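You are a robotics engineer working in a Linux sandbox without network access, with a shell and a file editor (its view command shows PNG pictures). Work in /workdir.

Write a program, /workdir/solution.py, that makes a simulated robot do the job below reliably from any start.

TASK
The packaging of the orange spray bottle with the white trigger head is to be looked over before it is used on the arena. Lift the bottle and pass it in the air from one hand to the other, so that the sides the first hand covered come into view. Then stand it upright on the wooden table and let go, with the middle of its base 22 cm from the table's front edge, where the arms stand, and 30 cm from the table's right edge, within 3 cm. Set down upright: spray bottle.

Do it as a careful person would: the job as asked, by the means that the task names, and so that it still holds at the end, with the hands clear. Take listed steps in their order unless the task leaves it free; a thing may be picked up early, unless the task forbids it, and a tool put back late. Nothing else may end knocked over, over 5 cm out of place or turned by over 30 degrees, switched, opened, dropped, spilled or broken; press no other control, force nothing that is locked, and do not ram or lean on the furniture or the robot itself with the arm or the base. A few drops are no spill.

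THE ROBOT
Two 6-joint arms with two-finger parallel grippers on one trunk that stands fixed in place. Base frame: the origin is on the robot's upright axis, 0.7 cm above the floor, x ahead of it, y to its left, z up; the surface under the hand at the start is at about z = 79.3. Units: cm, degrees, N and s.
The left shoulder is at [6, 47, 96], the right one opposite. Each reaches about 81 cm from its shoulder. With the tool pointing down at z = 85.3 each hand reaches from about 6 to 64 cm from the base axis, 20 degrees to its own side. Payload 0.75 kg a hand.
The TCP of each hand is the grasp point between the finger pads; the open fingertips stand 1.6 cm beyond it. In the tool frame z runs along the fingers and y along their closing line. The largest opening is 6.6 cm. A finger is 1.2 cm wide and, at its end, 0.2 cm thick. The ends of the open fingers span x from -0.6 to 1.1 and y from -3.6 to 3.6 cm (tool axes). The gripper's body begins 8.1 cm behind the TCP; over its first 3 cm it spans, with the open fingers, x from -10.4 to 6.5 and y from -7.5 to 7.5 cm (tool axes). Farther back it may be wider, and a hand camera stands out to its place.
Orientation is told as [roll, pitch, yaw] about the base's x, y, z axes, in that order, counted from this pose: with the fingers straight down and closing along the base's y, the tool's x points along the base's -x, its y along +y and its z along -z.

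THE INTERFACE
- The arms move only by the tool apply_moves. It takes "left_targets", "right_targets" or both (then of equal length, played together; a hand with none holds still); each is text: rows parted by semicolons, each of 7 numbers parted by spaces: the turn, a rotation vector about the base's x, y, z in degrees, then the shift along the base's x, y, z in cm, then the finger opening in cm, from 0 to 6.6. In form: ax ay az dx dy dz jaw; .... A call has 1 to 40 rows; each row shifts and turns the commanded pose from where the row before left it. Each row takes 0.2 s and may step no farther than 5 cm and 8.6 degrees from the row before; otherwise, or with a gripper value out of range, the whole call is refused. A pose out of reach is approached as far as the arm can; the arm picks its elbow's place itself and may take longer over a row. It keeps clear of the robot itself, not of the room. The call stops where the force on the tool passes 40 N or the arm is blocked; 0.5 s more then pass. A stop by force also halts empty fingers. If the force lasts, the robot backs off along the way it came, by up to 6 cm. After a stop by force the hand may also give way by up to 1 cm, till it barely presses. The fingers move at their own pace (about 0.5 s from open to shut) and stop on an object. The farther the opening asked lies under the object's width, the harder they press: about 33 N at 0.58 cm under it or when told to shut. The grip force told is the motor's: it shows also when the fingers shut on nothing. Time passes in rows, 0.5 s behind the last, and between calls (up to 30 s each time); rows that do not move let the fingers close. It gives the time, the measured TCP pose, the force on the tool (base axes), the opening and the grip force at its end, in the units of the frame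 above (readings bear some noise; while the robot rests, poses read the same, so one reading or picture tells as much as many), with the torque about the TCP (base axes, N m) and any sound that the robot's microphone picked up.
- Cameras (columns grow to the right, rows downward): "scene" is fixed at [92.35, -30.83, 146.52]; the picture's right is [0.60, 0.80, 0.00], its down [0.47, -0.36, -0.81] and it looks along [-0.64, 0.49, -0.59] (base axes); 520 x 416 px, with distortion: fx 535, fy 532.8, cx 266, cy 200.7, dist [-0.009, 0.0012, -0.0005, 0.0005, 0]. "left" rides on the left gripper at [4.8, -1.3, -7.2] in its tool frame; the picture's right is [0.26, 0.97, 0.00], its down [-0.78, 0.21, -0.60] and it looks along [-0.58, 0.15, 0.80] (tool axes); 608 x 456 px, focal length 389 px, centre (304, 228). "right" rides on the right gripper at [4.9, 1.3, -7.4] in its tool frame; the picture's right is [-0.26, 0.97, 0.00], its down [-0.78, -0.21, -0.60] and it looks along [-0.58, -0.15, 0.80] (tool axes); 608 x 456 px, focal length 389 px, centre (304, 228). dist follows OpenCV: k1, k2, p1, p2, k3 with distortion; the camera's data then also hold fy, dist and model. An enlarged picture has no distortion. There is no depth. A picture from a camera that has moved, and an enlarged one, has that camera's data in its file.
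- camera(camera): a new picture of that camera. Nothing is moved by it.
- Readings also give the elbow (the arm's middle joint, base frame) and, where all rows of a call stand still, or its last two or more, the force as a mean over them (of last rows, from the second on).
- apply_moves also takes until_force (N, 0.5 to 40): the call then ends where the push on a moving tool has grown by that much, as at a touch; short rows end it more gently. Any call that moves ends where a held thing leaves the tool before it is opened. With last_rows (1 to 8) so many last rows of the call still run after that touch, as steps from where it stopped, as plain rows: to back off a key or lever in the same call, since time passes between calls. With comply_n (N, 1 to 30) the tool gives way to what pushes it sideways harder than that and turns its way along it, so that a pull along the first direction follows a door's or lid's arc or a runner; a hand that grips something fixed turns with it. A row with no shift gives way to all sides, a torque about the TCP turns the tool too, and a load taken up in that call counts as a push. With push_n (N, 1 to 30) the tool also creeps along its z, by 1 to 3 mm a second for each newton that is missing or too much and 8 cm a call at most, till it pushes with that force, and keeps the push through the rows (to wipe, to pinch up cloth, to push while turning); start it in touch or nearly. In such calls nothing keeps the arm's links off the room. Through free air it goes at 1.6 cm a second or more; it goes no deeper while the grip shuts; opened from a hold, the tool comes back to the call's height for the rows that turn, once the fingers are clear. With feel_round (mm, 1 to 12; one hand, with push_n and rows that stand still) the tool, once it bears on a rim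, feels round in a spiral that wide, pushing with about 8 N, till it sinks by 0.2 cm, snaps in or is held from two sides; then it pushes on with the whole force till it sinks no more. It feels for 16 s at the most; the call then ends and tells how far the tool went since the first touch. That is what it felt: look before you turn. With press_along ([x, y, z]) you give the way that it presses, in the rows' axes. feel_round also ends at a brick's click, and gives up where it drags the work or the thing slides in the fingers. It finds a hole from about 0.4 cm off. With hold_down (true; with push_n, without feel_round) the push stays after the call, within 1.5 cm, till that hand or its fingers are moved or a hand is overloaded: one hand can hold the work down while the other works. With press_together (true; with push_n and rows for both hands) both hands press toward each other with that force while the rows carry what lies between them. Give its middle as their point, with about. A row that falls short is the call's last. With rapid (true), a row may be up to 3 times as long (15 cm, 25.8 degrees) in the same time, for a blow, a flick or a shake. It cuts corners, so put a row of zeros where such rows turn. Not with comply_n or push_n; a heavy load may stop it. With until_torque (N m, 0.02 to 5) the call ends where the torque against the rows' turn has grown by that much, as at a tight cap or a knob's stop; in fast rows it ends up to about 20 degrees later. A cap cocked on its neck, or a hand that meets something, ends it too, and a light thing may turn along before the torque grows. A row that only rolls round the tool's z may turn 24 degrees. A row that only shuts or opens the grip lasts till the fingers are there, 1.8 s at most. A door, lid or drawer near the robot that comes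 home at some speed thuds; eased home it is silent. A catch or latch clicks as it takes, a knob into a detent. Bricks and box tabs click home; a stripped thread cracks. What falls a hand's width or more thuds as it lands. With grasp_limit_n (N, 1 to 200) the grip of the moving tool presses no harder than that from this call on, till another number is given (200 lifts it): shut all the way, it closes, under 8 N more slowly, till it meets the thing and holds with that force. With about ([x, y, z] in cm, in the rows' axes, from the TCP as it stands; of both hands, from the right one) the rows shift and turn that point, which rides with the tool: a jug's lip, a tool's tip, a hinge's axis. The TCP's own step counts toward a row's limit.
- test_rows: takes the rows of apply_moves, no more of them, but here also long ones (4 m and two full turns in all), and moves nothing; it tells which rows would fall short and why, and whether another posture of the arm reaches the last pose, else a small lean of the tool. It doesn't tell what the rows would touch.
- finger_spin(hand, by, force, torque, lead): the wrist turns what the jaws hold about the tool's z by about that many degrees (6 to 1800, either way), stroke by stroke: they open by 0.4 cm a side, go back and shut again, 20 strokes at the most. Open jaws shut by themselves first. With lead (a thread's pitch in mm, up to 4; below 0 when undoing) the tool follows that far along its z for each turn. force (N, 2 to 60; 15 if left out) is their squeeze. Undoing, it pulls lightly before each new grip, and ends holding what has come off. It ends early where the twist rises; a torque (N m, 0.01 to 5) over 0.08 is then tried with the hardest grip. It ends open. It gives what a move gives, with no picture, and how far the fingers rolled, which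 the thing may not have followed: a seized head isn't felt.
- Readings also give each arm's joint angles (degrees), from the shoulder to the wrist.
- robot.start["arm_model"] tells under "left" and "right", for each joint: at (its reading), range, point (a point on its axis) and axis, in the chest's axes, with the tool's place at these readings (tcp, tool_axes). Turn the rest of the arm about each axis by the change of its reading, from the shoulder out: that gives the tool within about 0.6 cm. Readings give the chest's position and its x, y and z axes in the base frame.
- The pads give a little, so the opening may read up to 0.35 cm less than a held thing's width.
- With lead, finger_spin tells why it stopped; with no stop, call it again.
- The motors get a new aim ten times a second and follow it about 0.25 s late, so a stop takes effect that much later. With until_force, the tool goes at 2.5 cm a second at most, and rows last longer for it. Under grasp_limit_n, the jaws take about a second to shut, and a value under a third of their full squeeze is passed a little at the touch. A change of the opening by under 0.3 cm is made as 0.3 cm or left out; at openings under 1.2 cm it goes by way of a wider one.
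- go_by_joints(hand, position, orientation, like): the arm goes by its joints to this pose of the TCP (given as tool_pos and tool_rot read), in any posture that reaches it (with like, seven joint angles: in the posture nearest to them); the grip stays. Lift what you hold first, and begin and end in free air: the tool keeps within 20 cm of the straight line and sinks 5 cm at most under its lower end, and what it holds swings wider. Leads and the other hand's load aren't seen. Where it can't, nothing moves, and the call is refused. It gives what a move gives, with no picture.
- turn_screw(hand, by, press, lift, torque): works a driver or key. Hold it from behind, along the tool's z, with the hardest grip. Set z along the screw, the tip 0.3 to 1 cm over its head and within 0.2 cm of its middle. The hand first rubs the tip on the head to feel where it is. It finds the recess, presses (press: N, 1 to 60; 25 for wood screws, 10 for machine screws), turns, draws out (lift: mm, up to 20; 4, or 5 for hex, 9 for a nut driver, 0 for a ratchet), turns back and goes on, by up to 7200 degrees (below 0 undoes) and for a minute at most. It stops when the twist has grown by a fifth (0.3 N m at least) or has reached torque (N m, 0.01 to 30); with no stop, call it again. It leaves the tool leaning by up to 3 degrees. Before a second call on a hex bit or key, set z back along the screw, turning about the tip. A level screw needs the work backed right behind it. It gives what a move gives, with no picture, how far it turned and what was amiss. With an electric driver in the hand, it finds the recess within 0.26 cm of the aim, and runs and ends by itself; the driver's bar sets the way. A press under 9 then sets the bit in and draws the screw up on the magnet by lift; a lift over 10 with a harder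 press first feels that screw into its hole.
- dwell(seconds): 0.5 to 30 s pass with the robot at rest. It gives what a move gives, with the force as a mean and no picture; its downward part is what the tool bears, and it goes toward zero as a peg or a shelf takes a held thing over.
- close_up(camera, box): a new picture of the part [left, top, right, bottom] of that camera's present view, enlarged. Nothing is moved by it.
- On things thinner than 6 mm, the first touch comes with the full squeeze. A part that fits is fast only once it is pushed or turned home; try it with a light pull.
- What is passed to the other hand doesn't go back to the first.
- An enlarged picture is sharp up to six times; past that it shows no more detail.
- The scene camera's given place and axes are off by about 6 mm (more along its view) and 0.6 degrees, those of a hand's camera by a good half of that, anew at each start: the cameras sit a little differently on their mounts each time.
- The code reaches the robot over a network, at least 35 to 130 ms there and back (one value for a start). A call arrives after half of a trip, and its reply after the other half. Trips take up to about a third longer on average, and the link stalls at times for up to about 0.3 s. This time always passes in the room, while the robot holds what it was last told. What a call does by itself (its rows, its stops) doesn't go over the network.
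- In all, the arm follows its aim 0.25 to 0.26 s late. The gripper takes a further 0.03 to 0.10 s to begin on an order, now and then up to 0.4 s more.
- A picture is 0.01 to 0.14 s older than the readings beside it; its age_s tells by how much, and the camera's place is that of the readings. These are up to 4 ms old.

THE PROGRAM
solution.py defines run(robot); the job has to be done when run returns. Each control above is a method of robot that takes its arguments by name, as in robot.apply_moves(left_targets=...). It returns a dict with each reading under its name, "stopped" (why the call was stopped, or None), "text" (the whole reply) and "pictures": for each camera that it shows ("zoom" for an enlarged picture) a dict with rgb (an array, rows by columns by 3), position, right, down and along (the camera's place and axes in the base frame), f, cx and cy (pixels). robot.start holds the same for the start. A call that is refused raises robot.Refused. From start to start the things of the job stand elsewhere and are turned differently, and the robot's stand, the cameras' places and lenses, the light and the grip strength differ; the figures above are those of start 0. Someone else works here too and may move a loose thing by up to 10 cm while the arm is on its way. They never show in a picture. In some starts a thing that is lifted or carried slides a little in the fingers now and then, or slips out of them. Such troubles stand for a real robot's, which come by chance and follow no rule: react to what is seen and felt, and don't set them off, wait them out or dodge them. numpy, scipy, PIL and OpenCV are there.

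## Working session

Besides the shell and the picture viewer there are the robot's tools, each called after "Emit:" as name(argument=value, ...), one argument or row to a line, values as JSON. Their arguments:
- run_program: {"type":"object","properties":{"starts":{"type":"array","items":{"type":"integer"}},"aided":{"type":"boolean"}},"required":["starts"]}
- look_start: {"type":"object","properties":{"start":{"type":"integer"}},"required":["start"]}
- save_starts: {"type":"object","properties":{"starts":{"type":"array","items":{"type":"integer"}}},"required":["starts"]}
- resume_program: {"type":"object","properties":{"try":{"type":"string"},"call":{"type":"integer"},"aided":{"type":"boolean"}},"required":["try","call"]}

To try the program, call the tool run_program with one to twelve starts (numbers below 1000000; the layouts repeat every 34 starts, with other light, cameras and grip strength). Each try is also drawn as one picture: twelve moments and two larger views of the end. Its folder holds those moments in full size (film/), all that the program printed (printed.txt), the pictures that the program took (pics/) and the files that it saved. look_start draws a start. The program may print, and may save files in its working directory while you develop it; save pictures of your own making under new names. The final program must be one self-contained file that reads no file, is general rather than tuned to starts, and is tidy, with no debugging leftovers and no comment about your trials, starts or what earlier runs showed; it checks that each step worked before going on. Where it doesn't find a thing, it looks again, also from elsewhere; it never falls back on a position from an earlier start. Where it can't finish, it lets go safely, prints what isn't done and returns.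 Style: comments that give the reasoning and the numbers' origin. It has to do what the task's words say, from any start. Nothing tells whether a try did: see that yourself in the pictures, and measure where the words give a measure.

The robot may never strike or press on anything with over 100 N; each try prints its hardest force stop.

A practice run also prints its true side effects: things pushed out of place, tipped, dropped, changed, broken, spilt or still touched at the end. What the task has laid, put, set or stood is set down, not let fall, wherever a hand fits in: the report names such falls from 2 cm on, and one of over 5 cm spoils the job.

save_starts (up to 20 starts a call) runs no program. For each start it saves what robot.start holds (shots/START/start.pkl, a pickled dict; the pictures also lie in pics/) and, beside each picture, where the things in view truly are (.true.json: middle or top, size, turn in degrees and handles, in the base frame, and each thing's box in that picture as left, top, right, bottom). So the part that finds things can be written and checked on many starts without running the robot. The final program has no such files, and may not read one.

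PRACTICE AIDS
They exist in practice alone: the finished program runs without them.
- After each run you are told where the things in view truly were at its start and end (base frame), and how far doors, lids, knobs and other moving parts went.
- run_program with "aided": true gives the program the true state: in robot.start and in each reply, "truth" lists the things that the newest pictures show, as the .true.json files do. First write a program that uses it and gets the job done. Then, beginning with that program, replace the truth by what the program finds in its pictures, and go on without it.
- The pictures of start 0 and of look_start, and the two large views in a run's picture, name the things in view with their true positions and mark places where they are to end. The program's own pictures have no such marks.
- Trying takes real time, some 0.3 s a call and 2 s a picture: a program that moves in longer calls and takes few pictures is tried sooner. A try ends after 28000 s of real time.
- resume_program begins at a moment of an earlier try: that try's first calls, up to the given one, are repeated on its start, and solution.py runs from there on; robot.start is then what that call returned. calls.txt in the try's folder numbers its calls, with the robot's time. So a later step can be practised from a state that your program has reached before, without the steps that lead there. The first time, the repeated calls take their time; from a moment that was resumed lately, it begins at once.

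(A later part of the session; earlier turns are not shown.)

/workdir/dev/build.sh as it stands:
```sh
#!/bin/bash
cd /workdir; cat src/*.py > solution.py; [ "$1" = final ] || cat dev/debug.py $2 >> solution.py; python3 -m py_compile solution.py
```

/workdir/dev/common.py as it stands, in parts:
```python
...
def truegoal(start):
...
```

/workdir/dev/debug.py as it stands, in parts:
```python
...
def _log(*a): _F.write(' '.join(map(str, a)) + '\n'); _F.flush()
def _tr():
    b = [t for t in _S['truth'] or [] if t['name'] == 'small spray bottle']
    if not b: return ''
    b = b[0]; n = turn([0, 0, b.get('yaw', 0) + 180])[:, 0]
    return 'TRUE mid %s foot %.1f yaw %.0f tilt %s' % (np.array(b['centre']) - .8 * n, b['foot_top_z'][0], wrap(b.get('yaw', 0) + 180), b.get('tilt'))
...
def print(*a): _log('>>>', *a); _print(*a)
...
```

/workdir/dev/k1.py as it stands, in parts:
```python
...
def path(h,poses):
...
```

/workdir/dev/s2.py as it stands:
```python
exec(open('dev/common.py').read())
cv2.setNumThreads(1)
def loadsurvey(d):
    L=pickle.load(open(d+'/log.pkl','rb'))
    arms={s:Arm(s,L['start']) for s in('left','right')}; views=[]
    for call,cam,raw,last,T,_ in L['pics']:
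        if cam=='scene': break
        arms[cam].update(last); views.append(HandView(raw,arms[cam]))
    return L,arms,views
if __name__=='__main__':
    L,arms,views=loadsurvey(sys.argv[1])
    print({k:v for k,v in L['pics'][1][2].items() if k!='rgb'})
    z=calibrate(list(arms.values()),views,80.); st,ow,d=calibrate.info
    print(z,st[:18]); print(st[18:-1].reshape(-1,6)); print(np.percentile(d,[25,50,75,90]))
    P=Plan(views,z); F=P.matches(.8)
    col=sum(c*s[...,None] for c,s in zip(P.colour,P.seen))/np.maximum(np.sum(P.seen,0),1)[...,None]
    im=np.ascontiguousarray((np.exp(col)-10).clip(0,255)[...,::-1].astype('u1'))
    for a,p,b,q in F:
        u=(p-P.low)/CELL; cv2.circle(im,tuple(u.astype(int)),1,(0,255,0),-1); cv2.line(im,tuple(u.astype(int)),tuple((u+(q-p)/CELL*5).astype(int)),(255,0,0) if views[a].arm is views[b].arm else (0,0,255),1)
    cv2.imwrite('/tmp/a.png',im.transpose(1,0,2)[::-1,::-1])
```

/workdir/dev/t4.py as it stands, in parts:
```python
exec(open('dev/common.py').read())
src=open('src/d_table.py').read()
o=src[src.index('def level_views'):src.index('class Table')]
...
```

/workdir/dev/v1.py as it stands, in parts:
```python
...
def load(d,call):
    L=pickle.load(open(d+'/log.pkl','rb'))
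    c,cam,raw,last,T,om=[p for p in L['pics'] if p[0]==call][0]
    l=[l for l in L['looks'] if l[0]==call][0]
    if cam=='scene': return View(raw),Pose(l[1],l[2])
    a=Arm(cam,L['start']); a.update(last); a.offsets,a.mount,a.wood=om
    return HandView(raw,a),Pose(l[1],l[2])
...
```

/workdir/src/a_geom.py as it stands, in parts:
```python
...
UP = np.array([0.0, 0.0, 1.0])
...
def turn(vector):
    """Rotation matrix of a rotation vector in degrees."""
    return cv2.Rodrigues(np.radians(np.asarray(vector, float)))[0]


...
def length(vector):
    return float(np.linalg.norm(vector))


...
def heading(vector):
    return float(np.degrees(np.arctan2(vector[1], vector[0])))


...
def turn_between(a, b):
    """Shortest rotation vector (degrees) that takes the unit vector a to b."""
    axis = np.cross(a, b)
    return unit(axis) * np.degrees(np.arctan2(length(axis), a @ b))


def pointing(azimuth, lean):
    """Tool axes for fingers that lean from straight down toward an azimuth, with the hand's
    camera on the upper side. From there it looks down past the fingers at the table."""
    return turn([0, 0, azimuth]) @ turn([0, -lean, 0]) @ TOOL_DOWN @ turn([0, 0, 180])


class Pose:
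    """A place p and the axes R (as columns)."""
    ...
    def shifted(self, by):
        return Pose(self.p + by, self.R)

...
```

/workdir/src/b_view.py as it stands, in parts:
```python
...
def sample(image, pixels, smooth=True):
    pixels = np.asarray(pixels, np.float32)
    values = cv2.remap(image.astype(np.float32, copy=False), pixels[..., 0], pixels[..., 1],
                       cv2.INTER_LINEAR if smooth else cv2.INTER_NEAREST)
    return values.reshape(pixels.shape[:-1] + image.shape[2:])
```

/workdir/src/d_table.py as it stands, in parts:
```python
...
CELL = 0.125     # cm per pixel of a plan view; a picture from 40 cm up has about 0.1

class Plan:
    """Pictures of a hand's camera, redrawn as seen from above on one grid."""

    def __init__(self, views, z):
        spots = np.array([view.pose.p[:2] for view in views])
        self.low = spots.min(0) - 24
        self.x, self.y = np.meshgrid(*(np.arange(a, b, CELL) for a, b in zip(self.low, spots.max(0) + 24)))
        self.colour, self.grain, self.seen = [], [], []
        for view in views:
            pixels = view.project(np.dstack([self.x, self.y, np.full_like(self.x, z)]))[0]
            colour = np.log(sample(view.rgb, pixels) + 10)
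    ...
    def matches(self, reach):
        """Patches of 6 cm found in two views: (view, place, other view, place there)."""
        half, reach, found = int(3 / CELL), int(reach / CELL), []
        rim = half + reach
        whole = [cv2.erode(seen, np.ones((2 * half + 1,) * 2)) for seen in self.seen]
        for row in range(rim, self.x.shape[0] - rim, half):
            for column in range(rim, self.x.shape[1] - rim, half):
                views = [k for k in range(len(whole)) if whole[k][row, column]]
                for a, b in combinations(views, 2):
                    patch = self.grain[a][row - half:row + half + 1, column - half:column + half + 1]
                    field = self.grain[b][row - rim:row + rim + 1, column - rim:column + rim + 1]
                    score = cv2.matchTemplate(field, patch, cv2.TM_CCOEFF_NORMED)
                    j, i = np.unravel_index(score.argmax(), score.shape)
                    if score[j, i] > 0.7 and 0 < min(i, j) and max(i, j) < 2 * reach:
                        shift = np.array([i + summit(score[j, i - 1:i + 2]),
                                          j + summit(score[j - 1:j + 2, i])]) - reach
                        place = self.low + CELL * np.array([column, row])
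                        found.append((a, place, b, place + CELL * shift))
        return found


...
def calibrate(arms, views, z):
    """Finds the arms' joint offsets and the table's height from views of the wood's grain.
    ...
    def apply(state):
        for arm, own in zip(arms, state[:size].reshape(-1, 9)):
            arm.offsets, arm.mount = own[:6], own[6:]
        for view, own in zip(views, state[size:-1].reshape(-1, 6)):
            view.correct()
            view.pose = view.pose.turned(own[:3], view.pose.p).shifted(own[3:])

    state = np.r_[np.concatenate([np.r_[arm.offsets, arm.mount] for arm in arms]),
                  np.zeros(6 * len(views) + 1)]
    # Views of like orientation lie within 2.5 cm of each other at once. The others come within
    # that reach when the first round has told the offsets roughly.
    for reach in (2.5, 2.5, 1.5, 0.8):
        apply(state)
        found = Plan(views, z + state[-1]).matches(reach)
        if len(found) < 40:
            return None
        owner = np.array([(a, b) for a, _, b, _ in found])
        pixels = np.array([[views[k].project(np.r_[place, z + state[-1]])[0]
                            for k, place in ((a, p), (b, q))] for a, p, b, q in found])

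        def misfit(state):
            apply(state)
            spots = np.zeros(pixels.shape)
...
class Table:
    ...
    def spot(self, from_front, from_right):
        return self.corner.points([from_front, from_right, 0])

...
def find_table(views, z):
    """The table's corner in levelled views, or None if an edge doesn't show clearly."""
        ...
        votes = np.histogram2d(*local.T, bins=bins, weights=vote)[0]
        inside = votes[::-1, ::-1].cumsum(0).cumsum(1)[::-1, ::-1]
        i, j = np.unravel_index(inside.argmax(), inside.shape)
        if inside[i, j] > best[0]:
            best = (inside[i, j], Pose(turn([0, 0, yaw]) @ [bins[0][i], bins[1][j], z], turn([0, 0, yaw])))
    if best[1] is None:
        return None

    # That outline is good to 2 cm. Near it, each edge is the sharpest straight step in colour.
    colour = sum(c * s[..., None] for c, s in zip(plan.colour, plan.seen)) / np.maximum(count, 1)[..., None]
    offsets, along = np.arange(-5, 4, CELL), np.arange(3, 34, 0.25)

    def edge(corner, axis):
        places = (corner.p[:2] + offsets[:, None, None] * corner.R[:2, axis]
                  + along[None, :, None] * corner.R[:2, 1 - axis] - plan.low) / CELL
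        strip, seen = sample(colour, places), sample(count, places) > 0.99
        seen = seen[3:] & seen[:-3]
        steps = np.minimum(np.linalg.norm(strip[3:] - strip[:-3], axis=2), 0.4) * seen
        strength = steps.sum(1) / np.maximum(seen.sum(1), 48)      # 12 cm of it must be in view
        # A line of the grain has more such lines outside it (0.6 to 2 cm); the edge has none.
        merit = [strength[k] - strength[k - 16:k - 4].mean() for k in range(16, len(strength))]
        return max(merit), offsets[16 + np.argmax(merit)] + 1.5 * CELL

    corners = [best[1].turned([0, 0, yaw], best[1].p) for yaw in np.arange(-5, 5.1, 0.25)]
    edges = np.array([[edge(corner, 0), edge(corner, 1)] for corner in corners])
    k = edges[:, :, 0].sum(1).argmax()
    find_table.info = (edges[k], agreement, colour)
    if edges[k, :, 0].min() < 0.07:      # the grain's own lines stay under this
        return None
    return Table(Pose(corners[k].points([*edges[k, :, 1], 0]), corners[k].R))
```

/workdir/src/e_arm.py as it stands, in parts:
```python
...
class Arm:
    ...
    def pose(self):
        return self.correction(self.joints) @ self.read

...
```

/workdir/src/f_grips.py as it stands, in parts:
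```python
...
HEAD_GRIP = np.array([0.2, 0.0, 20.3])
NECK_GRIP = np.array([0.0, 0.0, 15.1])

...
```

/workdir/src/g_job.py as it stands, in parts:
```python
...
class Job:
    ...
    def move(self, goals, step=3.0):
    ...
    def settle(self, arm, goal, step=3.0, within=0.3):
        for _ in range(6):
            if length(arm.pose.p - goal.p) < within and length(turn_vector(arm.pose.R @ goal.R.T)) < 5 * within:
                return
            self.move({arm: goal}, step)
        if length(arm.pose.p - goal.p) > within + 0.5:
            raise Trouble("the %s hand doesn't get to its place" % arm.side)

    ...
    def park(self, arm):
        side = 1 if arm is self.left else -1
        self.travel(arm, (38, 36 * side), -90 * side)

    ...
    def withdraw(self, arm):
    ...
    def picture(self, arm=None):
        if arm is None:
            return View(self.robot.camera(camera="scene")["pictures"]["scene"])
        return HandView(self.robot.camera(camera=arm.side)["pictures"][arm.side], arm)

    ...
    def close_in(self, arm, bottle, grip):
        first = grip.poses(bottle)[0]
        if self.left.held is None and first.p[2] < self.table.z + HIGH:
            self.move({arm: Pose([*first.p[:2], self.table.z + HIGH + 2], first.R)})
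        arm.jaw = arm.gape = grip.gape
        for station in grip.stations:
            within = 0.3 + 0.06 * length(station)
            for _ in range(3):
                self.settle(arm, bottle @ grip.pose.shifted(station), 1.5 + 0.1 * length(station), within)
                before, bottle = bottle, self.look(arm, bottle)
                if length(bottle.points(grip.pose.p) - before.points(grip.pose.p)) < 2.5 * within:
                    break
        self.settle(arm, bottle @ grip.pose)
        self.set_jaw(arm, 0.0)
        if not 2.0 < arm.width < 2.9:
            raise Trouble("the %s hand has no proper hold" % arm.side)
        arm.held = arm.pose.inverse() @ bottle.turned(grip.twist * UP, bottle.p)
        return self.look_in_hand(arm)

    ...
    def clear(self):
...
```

```bash
cd /workdir && python3 - <<'E'
s=open('src/d_table.py').read()
s=s.replace('''                    if score[j, i] > 0.7 and 0 < min(i, j) and max(i, j) < 2 * reach:
''','''                    # Plain straight grain fits all along its lines: the best fit must stand out.
                    rivals = score.copy()
                    rivals[max(j - 4, 0):j + 5, max(i - 4, 0):i + 5] = 0
                    if score[j, i] > max(0.7, rivals.max() + DISTINCT) and 0 < min(i, j) and max(i, j) < 2 * reach:
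''')
s=s.replace("\n\nclass Plan:","DISTINCT = 0.02\n\n\nclass Plan:",1)
s=s.replace('''    # Views of like orientation lie within 2.5 cm of each other at once. The others come within
    # that reach when the first round has told the offsets roughly.
    for reach in (2.5, 2.5, 1.5, 0.8):
        apply(state)
        found = Plan(views, z + state[-1]).matches(reach)
''','''    # The steep views lie within 2.5 cm of each other at once. The slanted ones come within that
    # reach when the first rounds have told the offsets roughly.
    slants = [length(turn_between(view.read.R @ view.on_tool.R[:, 2], -UP)) for view in views]
    for reach, slant in ((2.5, 15), (1.5, 35), (2.5, 90), (1.0, 90)):
        apply(state)
        used = [k for k in range(len(views)) if slants[k] < slant]
        found = [(used[a], p, used[b], q)
                 for a, p, b, q in Plan([views[k] for k in used], z + state[-1]).matches(reach)]
''')
open('src/d_table.py','w').write(s)
E
OMP_NUM_THREADS=1 python3 dev/s3.py 013_start0 013_start15 013_start22 014; X='DISTINCT=0.045' OMP_NUM_THREADS=1 python3 dev/s3.py 013_start15 014_start{2,10,4}
```

```text
013_start0 10s dz 0.1 goal [-0.6 -0.1] L [-0.1 -0.   1. ] R [-0.5 -0.5  0.4] FIN 0.5 mnt [ 0.3  0.1 -0.6] [-0.5 -0.   0.4] n [403 375] 0.88
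013_start15 9s dz 0.3 goal [-0.2 -0. ] L [-0.6  0.1  0.8] R [-0.3 -0.4  0.6] FIN 0.4 mnt [ 0.1 -0.   0.3] [-0.6  0.1  0.3] n [216 164] 0.88
013_start22 11s dz 0.4 goal [-0.4  0.4] L [-0.2 -0.1  0.7] R [-0.3 -0.2  0.7] FIN 0.7 mnt [-0.3  0.   0. ] [-0.2  0.   0.1] n [295 280] 0.89
014_start1 9s dz 0.4 goal [-0.  0.] L [0.2 0.1 1. ] R [-0.1 -0.2  0.5] FIN 0.2 mnt [-0.2  0.   0.2] [-0.2  0.   0.3] n [404 380] 0.86
014_start10 10s dz 0.3 goal [-1.7 -0.1] L [ 0.1 -0.1  0.9] R [ 0.  -0.7  0.5] FIN 1.9 mnt [0.1 0.1 0.1] [-0.   0.1  0.4] n [352 316] 0.84
014_start13 10s dz 0.0 goal [-0.1  0.3] L [-0.   0.6  0.8] R [0.1 0.2 0.3] FIN 0.2 mnt [-0.  -0.1  0.1] [ 0.2 -0.   0.2] n [442 396] 0.91
014_start2 9s dz 0.3 goal [-0.3 -0.3] L [ 0.3 -0.8  1. ] R [-0.1 -0.4  0.5] FIN 0.2 mnt [0.2 0.1 0.1] [-0.2  0.1  0.4] n [360 304] 0.87
014_start4 10s dz -0.0 goal [0.5 0.3] L [0.4 0.3 0.7] R [ 0.6 -0.2  0.4] FIN 0.5 mnt [-0.2 -0.   0.2] [-0. -0.  0.] n [268 213] 0.84
014_start5 10s dz 0.4 goal [-0.   0.1] L [ 0.3 -0.   1. ] R [ 0.1 -0.4  0.4] FIN 0.5 mnt [-0.2  0.1  0.1] [-0.4  0.1  0.5] n [307 258] 0.89
014_start6 9s dz 0.4 goal [-0.2  0.1] L [0.1 0.5 1.1] R [-0.1 -0.4  0.7] FIN 0.5 mnt [0.2 0.  0.3] [-0.2  0.   0.5] n [310 286] 0.90
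014_start7 10s dz 0.5 goal [0.2 0.6] L [0.1 0.7 1. ] R [0.4 0.3 0.5] FIN 0.4 mnt [ 0.1 -0.1 -0.2] [-0.1 -0.1 -0.4] n [348 307] 0.86
013_start15 10s dz 0.3 goal [-0.2 -0. ] L [-0.5  0.2  0.8] R [-0.4 -0.4  0.6] FIN 0.4 mnt [ 0.1 -0.   0.3] [-0.6  0.1  0.2] n [188 134] 0.92
014_start10 11s dz 0.1 goal [-1.6 -0.2] L [0.1 0.1 0.8] R [ 0.1 -0.8  0.4] FIN 1.8 mnt [0.  0.1 0.1] [-0.1  0.1  0.4] n [300 260] 0.90
014_start2 9s dz 0.2 goal [-0.3 -0.4] L [ 0.4 -0.6  1. ] R [-0.1 -0.5  0.4] FIN 0.2 mnt [0.2 0.1 0. ] [-0.3  0.1  0.4] n [294 249] 0.92
014_start4 10s dz -0.1 goal [0.5 0.2] L [0.5 0.4 0.7] R [ 0.6 -0.2  0.4] FIN 0.4 mnt [-0.2 -0.   0.3] [-0. -0.  0.] n [245 188] 0.89
```

```bash
cd /workdir && sed -i 's/^DISTINCT = 0.02/DISTINCT = 0.035/' src/d_table.py && cat > dev/s4.py <<'E'
__name__='x'; exec(open('dev/s2.py').read())
L,arms,views=loadsurvey(sys.argv[1]); st=int(sys.argv[1].split('start')[1])
z=calibrate(list(arms.values()),views,80.); vs=[v for v in views if v.arm.side=='right'][:6]
T=find_table(vs,z); e,ag,col=find_table.info; P=Plan(vs,z); print(e,T.corner.p,heading(T.corner.R[:,0]),truegoal(st))
im=np.hstack([(np.exp(col)-10).clip(0,255)[...,::-1],np.dstack([ag.clip(0,1)*255]*3)]).astype('u1').copy()
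for a in range(0,40,3):
    for p in (T.spot(a,0),T.spot(0,a)):
        for o in (0,col.shape[1]): cv2.circle(im,tuple(((p[:2]-P.low)/CELL+(o,0)).astype(int)),1,(0,0,255),-1)
side=np.vstack([cv2.resize(vs[k].rgb[...,::-1],(380,im.shape[0]//2)) for k in (0,1)]).astype('u1')
cv2.imwrite('/tmp/a.png',np.hstack([im[:len(side)],side]))
E
python3 dev/s4.py runs/014_start10
```

```text
[[ 0.29 -1.56]
 [ 0.37  1.56]] [ 19.19 -44.02  79.32] -0.24999999999999986 (array([ 43.  , -13.92]), -0.8863023712495277)
```

View /tmp/a.png

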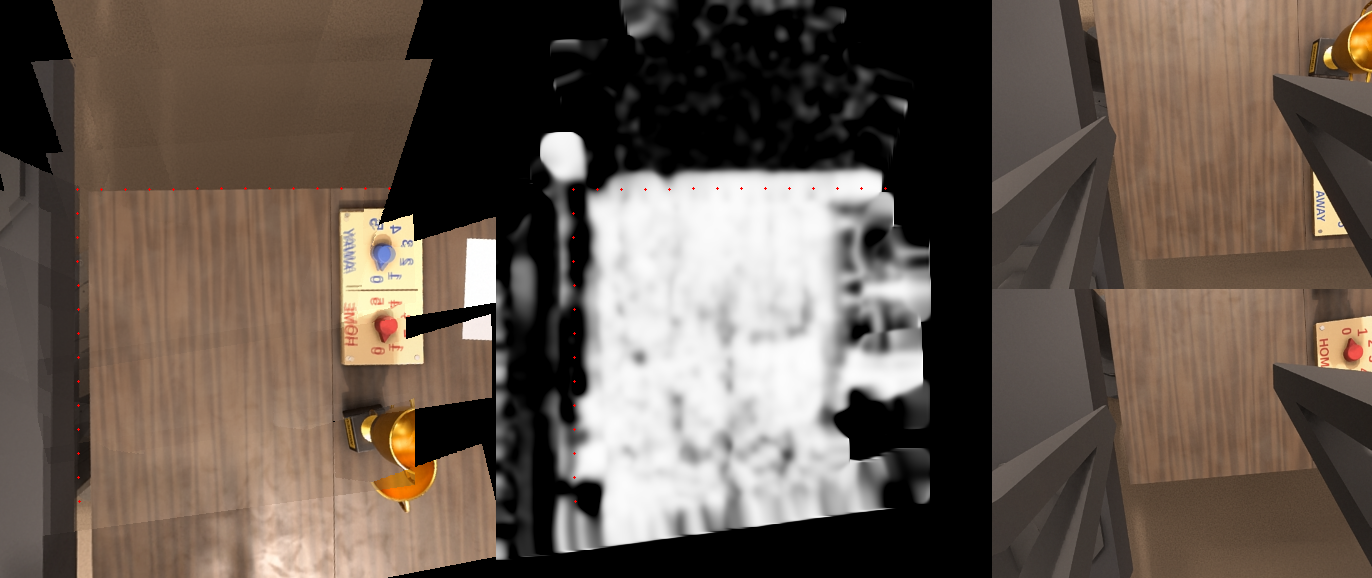

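```bash
cd /workdir && cat > dev/s5.py <<'E'
__name__='x'; exec(open('dev/s2.py').read()); import os
def cached(d):
    L,arms,views=loadsurvey(d)
    if not os.path.exists(d+'/cal.pkl'):
        z=calibrate(list(arms.values()),views,80.); pickle.dump((z,[(v.pose.p,v.pose.R) for v in views]),open(d+'/cal.pkl','wb'))
    z,ps=pickle.load(open(d+'/cal.pkl','rb'))
    for v,p in zip(views,ps): v.pose=Pose(*p)
    return z,[v for v in views if v.arm.side=='right' and v.pose.R[2,2]<-.88]
ds=sorted(sum((glob.glob('runs/%s'%a) for a in sys.argv[1:]),[])); ims=[]
for d in ds:
    z,vs=cached(d); T=find_table(vs,z); e,ag,col=find_table.info; P=Plan(vs,z)
    im=np.full((150,400,3),255,'u1')
    if T is not None:
      off,al=np.arange(-5,10,CELL),np.arange(3,34,.25)
      for axis,c in((0,(0,0,255)),(1,(255,0,0))):
        pl=(T.corner.p[:2]+off[:,None,None]*T.corner.R[:2,axis]+al[None,:,None]*T.corner.R[:2,1-axis]-P.low)/CELL
        s,seen=sample(col,pl),sample(np.sum(P.seen,0),pl)>.99; seen=seen[3:]&seen[:-3]
        st=(np.minimum(np.linalg.norm(s[3:]-s[:-3],axis=2),.4)*seen).sum(1)/np.maximum(seen.sum(1),48)
        cv2.polylines(im,[np.c_[np.arange(len(st))*3.3,148-st*320].astype(np.int32)],False,c)
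    for y in(.1,.2): cv2.line(im,(0,int(148-y*320)),(400,int(148-y*320)),(200,200,200))
    cv2.putText(im,d[9:]+str(T and np.round(T.spot(22,30)[:2]-truegoal(int(d.split('start')[1]))[0],1)),(190,14),0,.5,(0,0,0)); ims.append(im)
ims+=[ims[0]*0]*(-len(ims)%3)
cv2.imwrite('/tmp/a.png',np.vstack([np.hstack(ims[k:k+3]) for k in range(0,len(ims),3)]))
E
python3 dev/s5.py 013_start0 013_start15 013_start22 '014*' 010_start3
```

```text
(no output)
```

View /tmp/a.png

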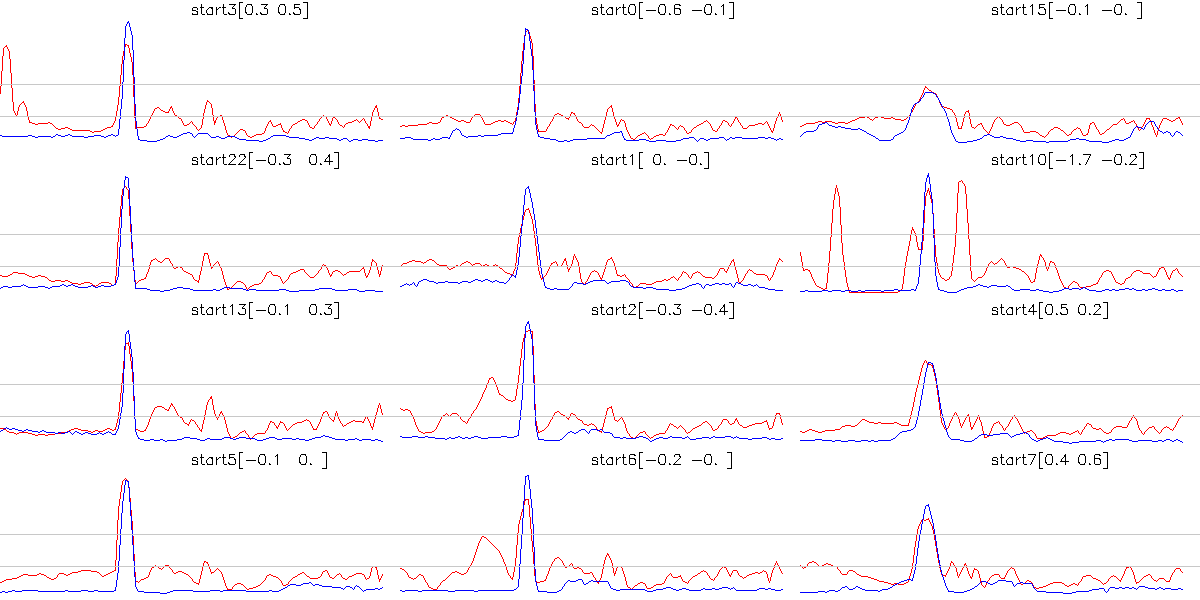

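```bash
cd /workdir && python3 - <<'E'
s=open('src/d_table.py').read()
a=s.index("        # A line of the grain has more"); b=s.index("    corners = [best[1]")
s=s[:a]+'''        # The robot's own platform shows such steps too, farther out: take the innermost one.
        last = np.flatnonzero(strength >= 0.7 * strength.max())[-1]
        first = max(last - 4, 0)
        return strength.max(), offsets[first + strength[first:last + 1].argmax()] + 1.5 * CELL

'''+s[b:]
s=s.replace("np.arange(-5, 4, CELL)","np.arange(-5, 6, CELL)").replace("np.arange(-5, 5.1, 0.25)","np.arange(-12, 12.1, 0.25)").replace("< 0.07:      # the grain's own lines stay under this","< 0.22:      # the grain's own lines reach 0.16")
s=s.replace("That outline is good to 2 cm.","That outline is good to a few cm.")
open('src/d_table.py','w').write(s)
s=open('src/f_grips.py').read().replace("0.0, 0.0, 15.1","0.0, 0.0, 14.85")
open('src/f_grips.py','w').write(s)
s=open('src/g_job.py').read().replace("2.0 < arm.width < 2.9","2.0 < arm.width < 3.4")
open('src/g_job.py','w').write(s)
E
cat >> dev/s5.py <<'E'
for d in ds:
    z,vs=cached(d); T=find_table(vs,z); g,y=truegoal(int(d.split('start')[1])); print(d[9:],find_table.info[0].ravel(),T and (np.round(T.spot(22,30)[:2]-g,1),round(heading(T.corner.R[:,0])-y,1)))
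E
python3 dev/s5.py 013_start0 013_start15 013_start22 '014*' 010_start3; sed -n '/look 34/,$p' runs/014_start1/log.txt | tail -42 | cut -c1-175; dev/build.sh
```

```text
start3 [ 0.32 -0.31  0.39  1.94] (array([0.2, 0.6]), 0.2)
start0 [0.37 1.31 0.38 0.19] (array([-0.6, -0.1]), -0.6)
start15 [ 0.34  2.19  0.4  -0.56] (array([-0.7,  0.2]), 0.4)
start22 [0.34 3.06 0.36 0.44] (array([-0.3,  0.4]), 0.3)
start1 [ 0.36  1.31  0.4  -0.06] (array([-0.3,  0.2]), 0.1)
start10 [ 0.35 -0.31  0.4   1.69] (array([-0.3, -0.2]), 0.4)
start13 [ 0.31 -0.06  0.37  1.81] (array([-0.1,  0.3]), 0.2)
start2 [ 0.36 -0.44  0.4   1.44] (array([-0.3, -0.3]), -0.2)
start4 [ 0.4   2.94  0.37 -0.19] (array([0.2, 0.4]), 0.6)
start5 [0.37 1.69 0.37 0.19] (array([-0.1,  0. ]), 0.1)
start6 [0.3  0.94 0.39 1.19] (array([-0.2, -0. ]), -0.3)
start7 [ 0.39  2.31  0.37 -0.06] (array([-0.1,  0.8]), 0.7)
  look 58 left  47 0.80 0.90 mid [42.8  0.1 98.5] foot 87.2 yaw 88 tilt [ 0.6 -0.6] tcp [ 0.1 -0.1 20.4] | TRUE mid [42.7  0.5 98.2] foot 86.9 yaw 88 tilt 0
#59 81s r 10 [ 4.2 23.6 -8.4] -> [ 41.3 -12.5 107.6] F [-14.  -7.   0.] w 6.6 0.1 
  look 60 right  189 0.90 0.94 mid [42.7  0.2 98.4] foot 87.2 yaw 88 tilt [0.2 0.4] tcp [-12.7   0.8  20.5] | TRUE mid [42.7  0.5 98.2] foot 86.9 yaw 88 tilt 0
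#61 82s r 5 [ 1.1  6.9 -3.9] -> [ 42.3  -5.8 103.8] F [-13.  -9.   2.] w 6.6 0.1 
  look 62 right  150 0.81 0.95 mid [42.8  0.3 98.4] foot 87.1 yaw 88 tilt [-0.   0.5] tcp [-6.1  0.2 16.7] | TRUE mid [42.7  0.5 98.2] foot 86.9 yaw 88 tilt 0
#63 84s r 6 [ 0.4  6.3 -1.6] -> [ 42.7   0.5 102. ] F [-13. -12.   2.] w 6.6 0.0 
  look 64 right  128 0.87 0.96 mid [42.8  0.4 98.4] foot 87.2 yaw 88 tilt [-0.9  0.4] tcp [ 0.1 -0.1 14.9] | TRUE mid [42.7  0.5 98.2] foot 86.9 yaw 88 tilt 0
#65 86s r 3 [0. 0. 0.] -> [ 42.9   0.5 102. ] F [-12. -11.   1.] w 2.46 21.9 
  look 66 right  46 0.69 0.95 mid [42.7  0.2 98.3] foot 87.1 yaw 88 tilt [-1.9  0.4] tcp [ 0.2 -0.3 15. ] | TRUE mid [42.7  0.5 98.2] foot 86.9 yaw 88 tilt 0
#67 88s l 3 [0. 0. 0.] -> [ 42.9   0.6 108.1] F [-8.  6. -3.] w 6.58 0.1 
#68 90s l 7 [0.1 6.3 5.1] -> [ 43.6   6.5 112.8] F [ 16. -12.   2.] w 6.58 0.1 
#69 91s l 3 [0.1 4.5 3. ] -> [ 43.8  11.  115.9] F [10. -6. -0.] w 6.58 0.0 
  look 70 right  46 0.68 0.94 mid [42.7  0.1 97.7] foot 86.4 yaw 88 tilt [-3.   0.4] tcp [ 0.2 -0.3 15. ] | TRUE mid [42.6  0.5 97.5] foot 86.2 yaw 88 tilt 1
#71 94s r 10 [ 8.9 -6.9 -1. ] -> [51.9 -6.1 99.6] F [ 8.  4. -0.] w 2.46 22.0 
#72 95s r 2 [-0.1 -0.3  0.7] -> [52.  -6.3 99.5] F [ 9.  7. -1.] w 2.46 21.9 
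#73 96s r 2 [-0.2 -0.1  0.8] -> [51.8 -6.4 99.5] F [16. 10. -4.] w 2.46 22.0 
#74 97s r 2 [-0.   0.1  0.8] -> [51.6 -6.3 99.4] F [  4.   2. -10.] w 2.46 22.0 
#75 98s r 2 [ 0.1 -0.   0.9] -> [ 51.8  -6.3 100.2] F [-1. -1. -9.] w 2.46 22.4 
  look 76 right  33 0.53 0.95 mid [51.6 -6.4 96.4] foot 85.2 yaw 65 tilt [0.2 0.3] tcp [ 0.2 -0.3 15. ] | TRUE mid [51.6 -6.2 96.4] foot 85.0 yaw 65 tilt 2
#77 99s r 3 [-0.1 -0.  -2.3] -> [ 51.9  -6.4 100.9] F [ 6.  3. -1.] w 2.48 21.7 
#78 100s r 3 [-0.1  0.  -3. ] -> [51.6 -6.4 98.3] F [-2.  0.  1.] w 2.46 22.4 
  look 79 right  39 0.60 0.95 mid [51.4 -6.4 94.5] foot 83.3 yaw 66 tilt [ 0.3 -0.6] tcp [ 0.2 -0.3 15. ] | TRUE mid [51.4 -6.2 94.5] foot 83.1 yaw 66 tilt 2
#80 102s r 3 [ 0.   0.  -0.5] -> [51.6 -6.3 97.8] F [3. 3. 2.] w 2.46 21.5 
#81 103s r 3 [ 0.   0.  -0.5] -> [51.6 -6.4 97.3] F [4. 2. 2.] w 2.46 21.7 
#82 104s r 3 [ 0.   0.  -0.5] -> [51.6 -6.4 96.9] F [3. 3. 1.] w 2.48 22.0 
#83 105s r 3 [ 0.   0.  -0.5] -> [51.6 -6.4 96.2] F [1. 1. 1.] w 2.48 21.7 
#84 106s r 3 [ 0.   0.  -0.5] -> [51.5 -6.4 95.8] F [3. 2. 1.] w 2.48 22.6 
#85 108s r 3 [ 0.   0.  -0.5] -> [51.5 -6.4 95.3] F [1. 1. 1.] w 2.48 22.3 
#86 109s r 3 [ 0.   0.  -0.5] -> [51.5 -6.4 95. ] F [5. 2. 2.] w 2.46 22.3 
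#87 110s r 3 [ 0.   0.  -0.5] -> [51.5 -6.5 95. ] F [-3. -2.  6.] w 2.46 22.4 
#88 111s r 3 [ 0.   0.  -0.5] -> [51.5 -6.5 95. ] F [-5. -2.  8.] w 2.46 22.2 
#89 112s r 3 [ 0.   0.  -0.5] -> [51.5 -6.5 95. ] F [-4. -0.  9.] w 2.46 22.3 
  look 90 right  35 0.51 0.94 mid [51.4 -6.4 91.3] foot 80.0 yaw 66 tilt [ 0.8 -0.9] tcp [ 0.1 -0.3 15. ] | TRUE mid [51.3 -6.2 91.2] foot 79.8 yaw 66 tilt 2
#91 114s r 2 [0.  0.  1.2] -> [51.5 -6.5 95. ] F [3. 2. 0.] w 2.46 22.0 
#92 115s r 3 [0. 0. 0.] -> [51.5 -6.4 94.7] F [ 4.  2. -1.] w 6.6 0.0 
#93 117s r 6 [-2.9 -6.4  2.2] -> [ 48.7 -12.6  96. ] F [13.  8. -8.] w 6.6 0.1 
#94 119s r 8 [-2.1 -4.5 19.3] -> [ 47.1 -16.8 114.9] F [  1.   0. -10.] w 6.6 0.1 
  look 95 right  205 0.89 0.93 mid [51.3 -6.2 91.6] foot 80.4 yaw 66 tilt [-0.1  0.4] tcp [-11.5  -0.5  34.6] | TRUE mid [51.5 -5.9 91.1] foot 79.8 yaw 66 tilt 0
#96 121s r 5 [-4.6 -9.6  0.2] -> [ 42.5 -26.7 116.3] F [10.  3. -2.] w 6.6 0.1 
#97 122s r 5 [-4.7 -9.3 -1. ] -> [ 37.6 -36.1 115.6] F [-2.  2. -8.] w 6.6 0.0 
#98 125s l 10 [-6.2 25.3 -0.1] -> [ 37.5  36.8 117.2] F [14.  2.  4.] w 6.58 0.1 
>>> done
```

```bash
cd /workdir && cat > dev/knock.py <<'E'

# ---- dev only: topple the bottle first, to practise standing it up
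_CASES = {(48, 9): (180, False), (36, 15): (0, False), (42, 24): (-70, False), (43, 0): (170, True), (41, 9): (-40, True), (50, 17): (150, False),
          (52, 32): (200, False), (50, 21): (110, False), (51, 10): (-150, True), (36, 13): (20, True)}
_attempt = Job.attempt
def _first(self):
    Job.attempt = _attempt
    self.picture()
    t = [t for t in _S['truth'] if t['name'] == 'small spray bottle'][0]['centre']
    az, self.passed = _CASES[min(_CASES, key=lambda k: length(np.subtract(k, t[:2])))]
    d = turn([0, 0, az])[:, 0]; a = self.left; R = pointing(-90, 35)
    self.withdraw(self.right); self.park(self.right)
    p = np.array([t[0], t[1] - .3, self.table.z + 21]); back = 3.5 + 5 * abs(d[1])
    a.jaw = 0
    self.move({a: Pose(p - back * d + 13 * UP, R)}); self.settle(a, Pose(p - back * d, R), 3, .6)
    self.move({a: Pose(p + 6 * d, R)}, 1.5); self.move({a: a.pose.shifted(14 * UP)})
    self.clear(); _log('>>> KNOCKED', az)
    return _attempt(self)
Job.attempt = _first
E
dev/build.sh dev dev/knock.py
```

```text
(no output)
```

Emit:
run_program(
  starts=[0,4,6],
  aided=true,
)

```text
start 0: the program ran to its end; ended at 155 s after 92 calls; force stops 1, the hardest at 40 N; side effects: none; picture: runs/015_start0/film.png
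truly, at the start (base frame, cm): small spray bottle middle [48.5, 9.0, 90.5], turned -86.0 degrees; table front strip top [38.7, 35.3, 79.3], turned -86.0 degrees; blue armour brick middle [60.4, 61.5, 83.5], turned 29.0 degrees; trophy cup middle [61.5, -8.3, 84.5], turned -96.0 degrees; small spray bottle trigger middle [48.3, 12.1, 97.3], turned to -0.0 degrees (shut 0.0, open 20.0); green flipper toy robot rear wheels middle [60.8, 61.6, 80.4], turned to -0.0 degrees (shut 0.0, open 360.0); red score dial middle [64.1, -20.9, 81.0], turned to 0.0 degrees (shut 0.0, open 200.0); grey flywheel middle [63.8, 80.0, 83.7], turned to 0.0 degrees (shut 0.0, open 360.0); green flipper toy robot middle [64.0, 63.4, 81.2], turned 29.0 degrees; blue score dial middle [64.6, -30.0, 81.0], turned to 0.0 degrees (shut 0.0, open 200.0); grey scoop of the green robot middle [65.5, 64.2, 81.7], turned to -0.0 degrees (shut 0.0, open 70.0)
truly, at the end (base frame, cm): small spray bottle middle [42.2, 6.3, 90.5], turned 122.0 degrees; table front strip top [38.7, 35.3, 79.3], turned -86.0 degrees; small spray bottle trigger middle [43.8, 3.7, 97.3], turned to -0.0 degrees (shut 0.0, open 20.0); blue armour brick middle [60.0, 24.1, 83.5], turned 14.0 degrees; white flipper toy robot rear wheels middle [60.4, 24.2, 80.4], turned to -0.0 degrees (shut 0.0, open 360.0); white flipper toy robot middle [64.0, 25.1, 81.2], turned 14.0 degrees; grey scoop of the white robot middle [65.6, 25.5, 81.7], turned to -0.0 degrees (shut 0.0, open 70.0); white flipper toy robot front wheels middle [64.7, 25.2, 80.4], turned to -0.0 degrees (shut 0.0, open 360.0)
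truly, parts that move: small spray bottle trigger turns from 0 (shut) to 20 (open) degrees: -0 at the start, -0 to -0 on the way, -0 at the end; green flipper toy robot rear wheels turns from 0 (shut) to 360 (open) degrees: -0 at the start, -0 to -0 on the way, -0 at the end; red score dial turns from 0 (shut) to 200 (open) degrees: 0 at the start, 0 to 0 on the way, 0 at the end; grey flywheel turns from 0 (shut) to 360 (open) degrees: 0 at the start, 0 to 0 on the way, 0 at the end; blue score dial turns from 0 (shut) to 200 (open) degrees: 0 at the start, 0 to 0 on the way, 0 at the end; grey scoop of the green robot turns from 0 (shut) to 70 (open) degrees: -0 at the start, -0 to -0 on the way, -0 at the end; white flipper toy robot rear wheels turns from 0 (shut) to 360 (open) degrees: -0 at the start, -0 to -0 on the way, -0 at the end; grey scoop of the white robot turns from 0 (shut) to 70 (open) degrees: -0 at the start, -0 to -0 on the way, -0 at the end
the bottle stands out of reach
the bottle stands out of reach
the bottle stands out of reach
the bottle stands out of reach
the bottle stands out of reach

start 4: the program ran to its end; ended at 285 s after 201 calls; force stops 0; side effects: none; picture: runs/015_start4/film.png
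truly, at the start (base frame, cm): small spray bottle middle [36.1, 15.0, 90.6], turned -86.0 degrees; table front strip top [37.1, 32.9, 79.4], turned -86.0 degrees; small spray bottle trigger middle [35.9, 18.0, 97.4], turned to -0.0 degrees (shut 0.0, open 20.0); blue armour brick middle [58.5, 21.9, 83.6], turned 14.0 degrees; trophy cup middle [60.3, -10.5, 84.6], turned -96.0 degrees; white flipper toy robot rear wheels middle [58.9, 22.0, 80.5], turned to -0.0 degrees (shut 0.0, open 360.0); white flipper toy robot middle [62.5, 22.9, 81.3], turned 14.0 degrees; red score dial middle [63.0, -23.0, 81.1], turned to 0.0 degrees (shut 0.0, open 200.0); blue score dial middle [63.7, -32.1, 81.1], turned to 0.0 degrees (shut 0.0, open 200.0)
truly, at the end (base frame, cm): small spray bottle middle [48.1, -10.8, 90.6], turned -116.0 degrees; table front strip top [37.1, 32.9, 79.4], turned -86.0 degrees; small spray bottle trigger middle [49.4, -8.0, 97.4], turned to -0.0 degrees (shut 0.0, open 20.0); trophy cup middle [60.3, -10.5, 84.6], turned -96.0 degrees
truly, parts that move: small spray bottle trigger turns from 0 (shut) to 20 (open) degrees: -0 at the start, -0 to -0 on the way, -0 at the end; white flipper toy robot rear wheels turns from 0 (shut) to 360 (open) degrees: -0 at the start, -0 to 935 on the way, 935 at the end; red score dial turns from 0 (shut) to 200 (open) degrees: 0 at the start, 0 to 0 on the way, 0 at the end; blue score dial turns from 0 (shut) to 200 (open) degrees: 0 at the start, 0 to 0 on the way, 0 at the end; grey scoop of the white robot turns from 0 (shut) to 70 (open) degrees: -0 at the start, -0 to -0 on the way, -0 at the end; white flipper toy robot front wheels turns from 0 (shut) to 360 (open) degrees: -0 at the start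, -0 to 651.1 on the way, 651.1 at the end; green flipper toy robot rear wheels turns from 0 (shut) to 360 (open) degrees: -0 at the start, -0 to -0 on the way, -0 at the end; grey scoop of the green robot turns from 0 (shut) to 70 (open) degrees: -0 at the start, -0 to -0 on the way, -0 at the end
the bottle isn't where it was
the bottle slipped out of the left hand
the bottle slipped out of the left hand

start 6: the program ran to its end; ended at 80 s after 52 calls; force stops 0; side effects: spray tipped; picture: runs/015_start6/film.png
truly, at the start (base frame, cm): small spray bottle middle [43.9, 0.2, 90.9], turned -94.0 degrees; table front strip top [38.9, 26.5, 79.6], turned -94.0 degrees; blue armour brick middle [63.7, 49.7, 83.8], turned 21.0 degrees; trophy cup middle [56.0, -19.7, 84.9], turned -104.0 degrees; small spray bottle trigger middle [44.1, 3.2, 97.7], turned to -0.0 degrees (shut 0.0, open 20.0); grey flywheel middle [69.4, 67.6, 84.0], turned to 0.0 degrees (shut 0.0, open 360.0); red score dial middle [56.9, -32.5, 81.3], turned to 0.0 degrees (shut 0.0, open 200.0); green flipper toy robot middle [67.5, 51.2, 81.5], turned 21.0 degrees; blue score dial middle [56.3, -41.6, 81.3], turned to 0.0 degrees (shut 0.0, open 200.0)
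truly, at the end (base frame, cm): small spray bottle middle [29.2, 1.8, 81.8], turned -99.0 degrees; table front strip top [38.9, 26.5, 79.6], turned -94.0 degrees; blue score dial middle [56.3, -41.6, 81.3], turned to 0.0 degrees (shut 0.0, open 200.0); red score dial middle [56.9, -32.5, 81.3], turned to 0.0 degrees (shut 0.0, open 200.0); trophy cup middle [56.0, -19.7, 84.9], turned -104.0 degrees; blue armour brick middle [63.7, 49.7, 83.8], turned 21.0 degrees; blue armour brick middle [58.6, 12.7, 83.8], turned 6.0 degrees
truly, parts that move: small spray bottle trigger turns from 0 (shut) to 20 (open) degrees: -0 at the start, -0 to -0 on the way, -0 at the end; grey flywheel turns from 0 (shut) to 360 (open) degrees: 0 at the start, 0 to 0 on the way, 0 at the end; red score dial turns from 0 (shut) to 200 (open) degrees: 0 at the start, 0 to 0 on the way, 0 at the end; blue score dial turns from 0 (shut) to 200 (open) degrees: 0 at the start, 0 to 0 on the way, 0 at the end; grey scoop of the white robot turns from 0 (shut) to 70 (open) degrees: -0 at the start, -0 to -0 on the way, -0 at the end; white flipper toy robot rear wheels turns from 0 (shut) to 360 (open) degrees: -0 at the start, -0 to -0 on the way, -0 at the end; white flipper toy robot front wheels turns from 0 (shut) to 360 (open) degrees: -0 at the start, -0 to -0 on the way, -0 at the end
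the bottle lies out of reach
the bottle lies out of reach
the bottle lies out of reach
the bottle lies out of reach
the bottle lies out of reach
the bottle lies out of reach
```

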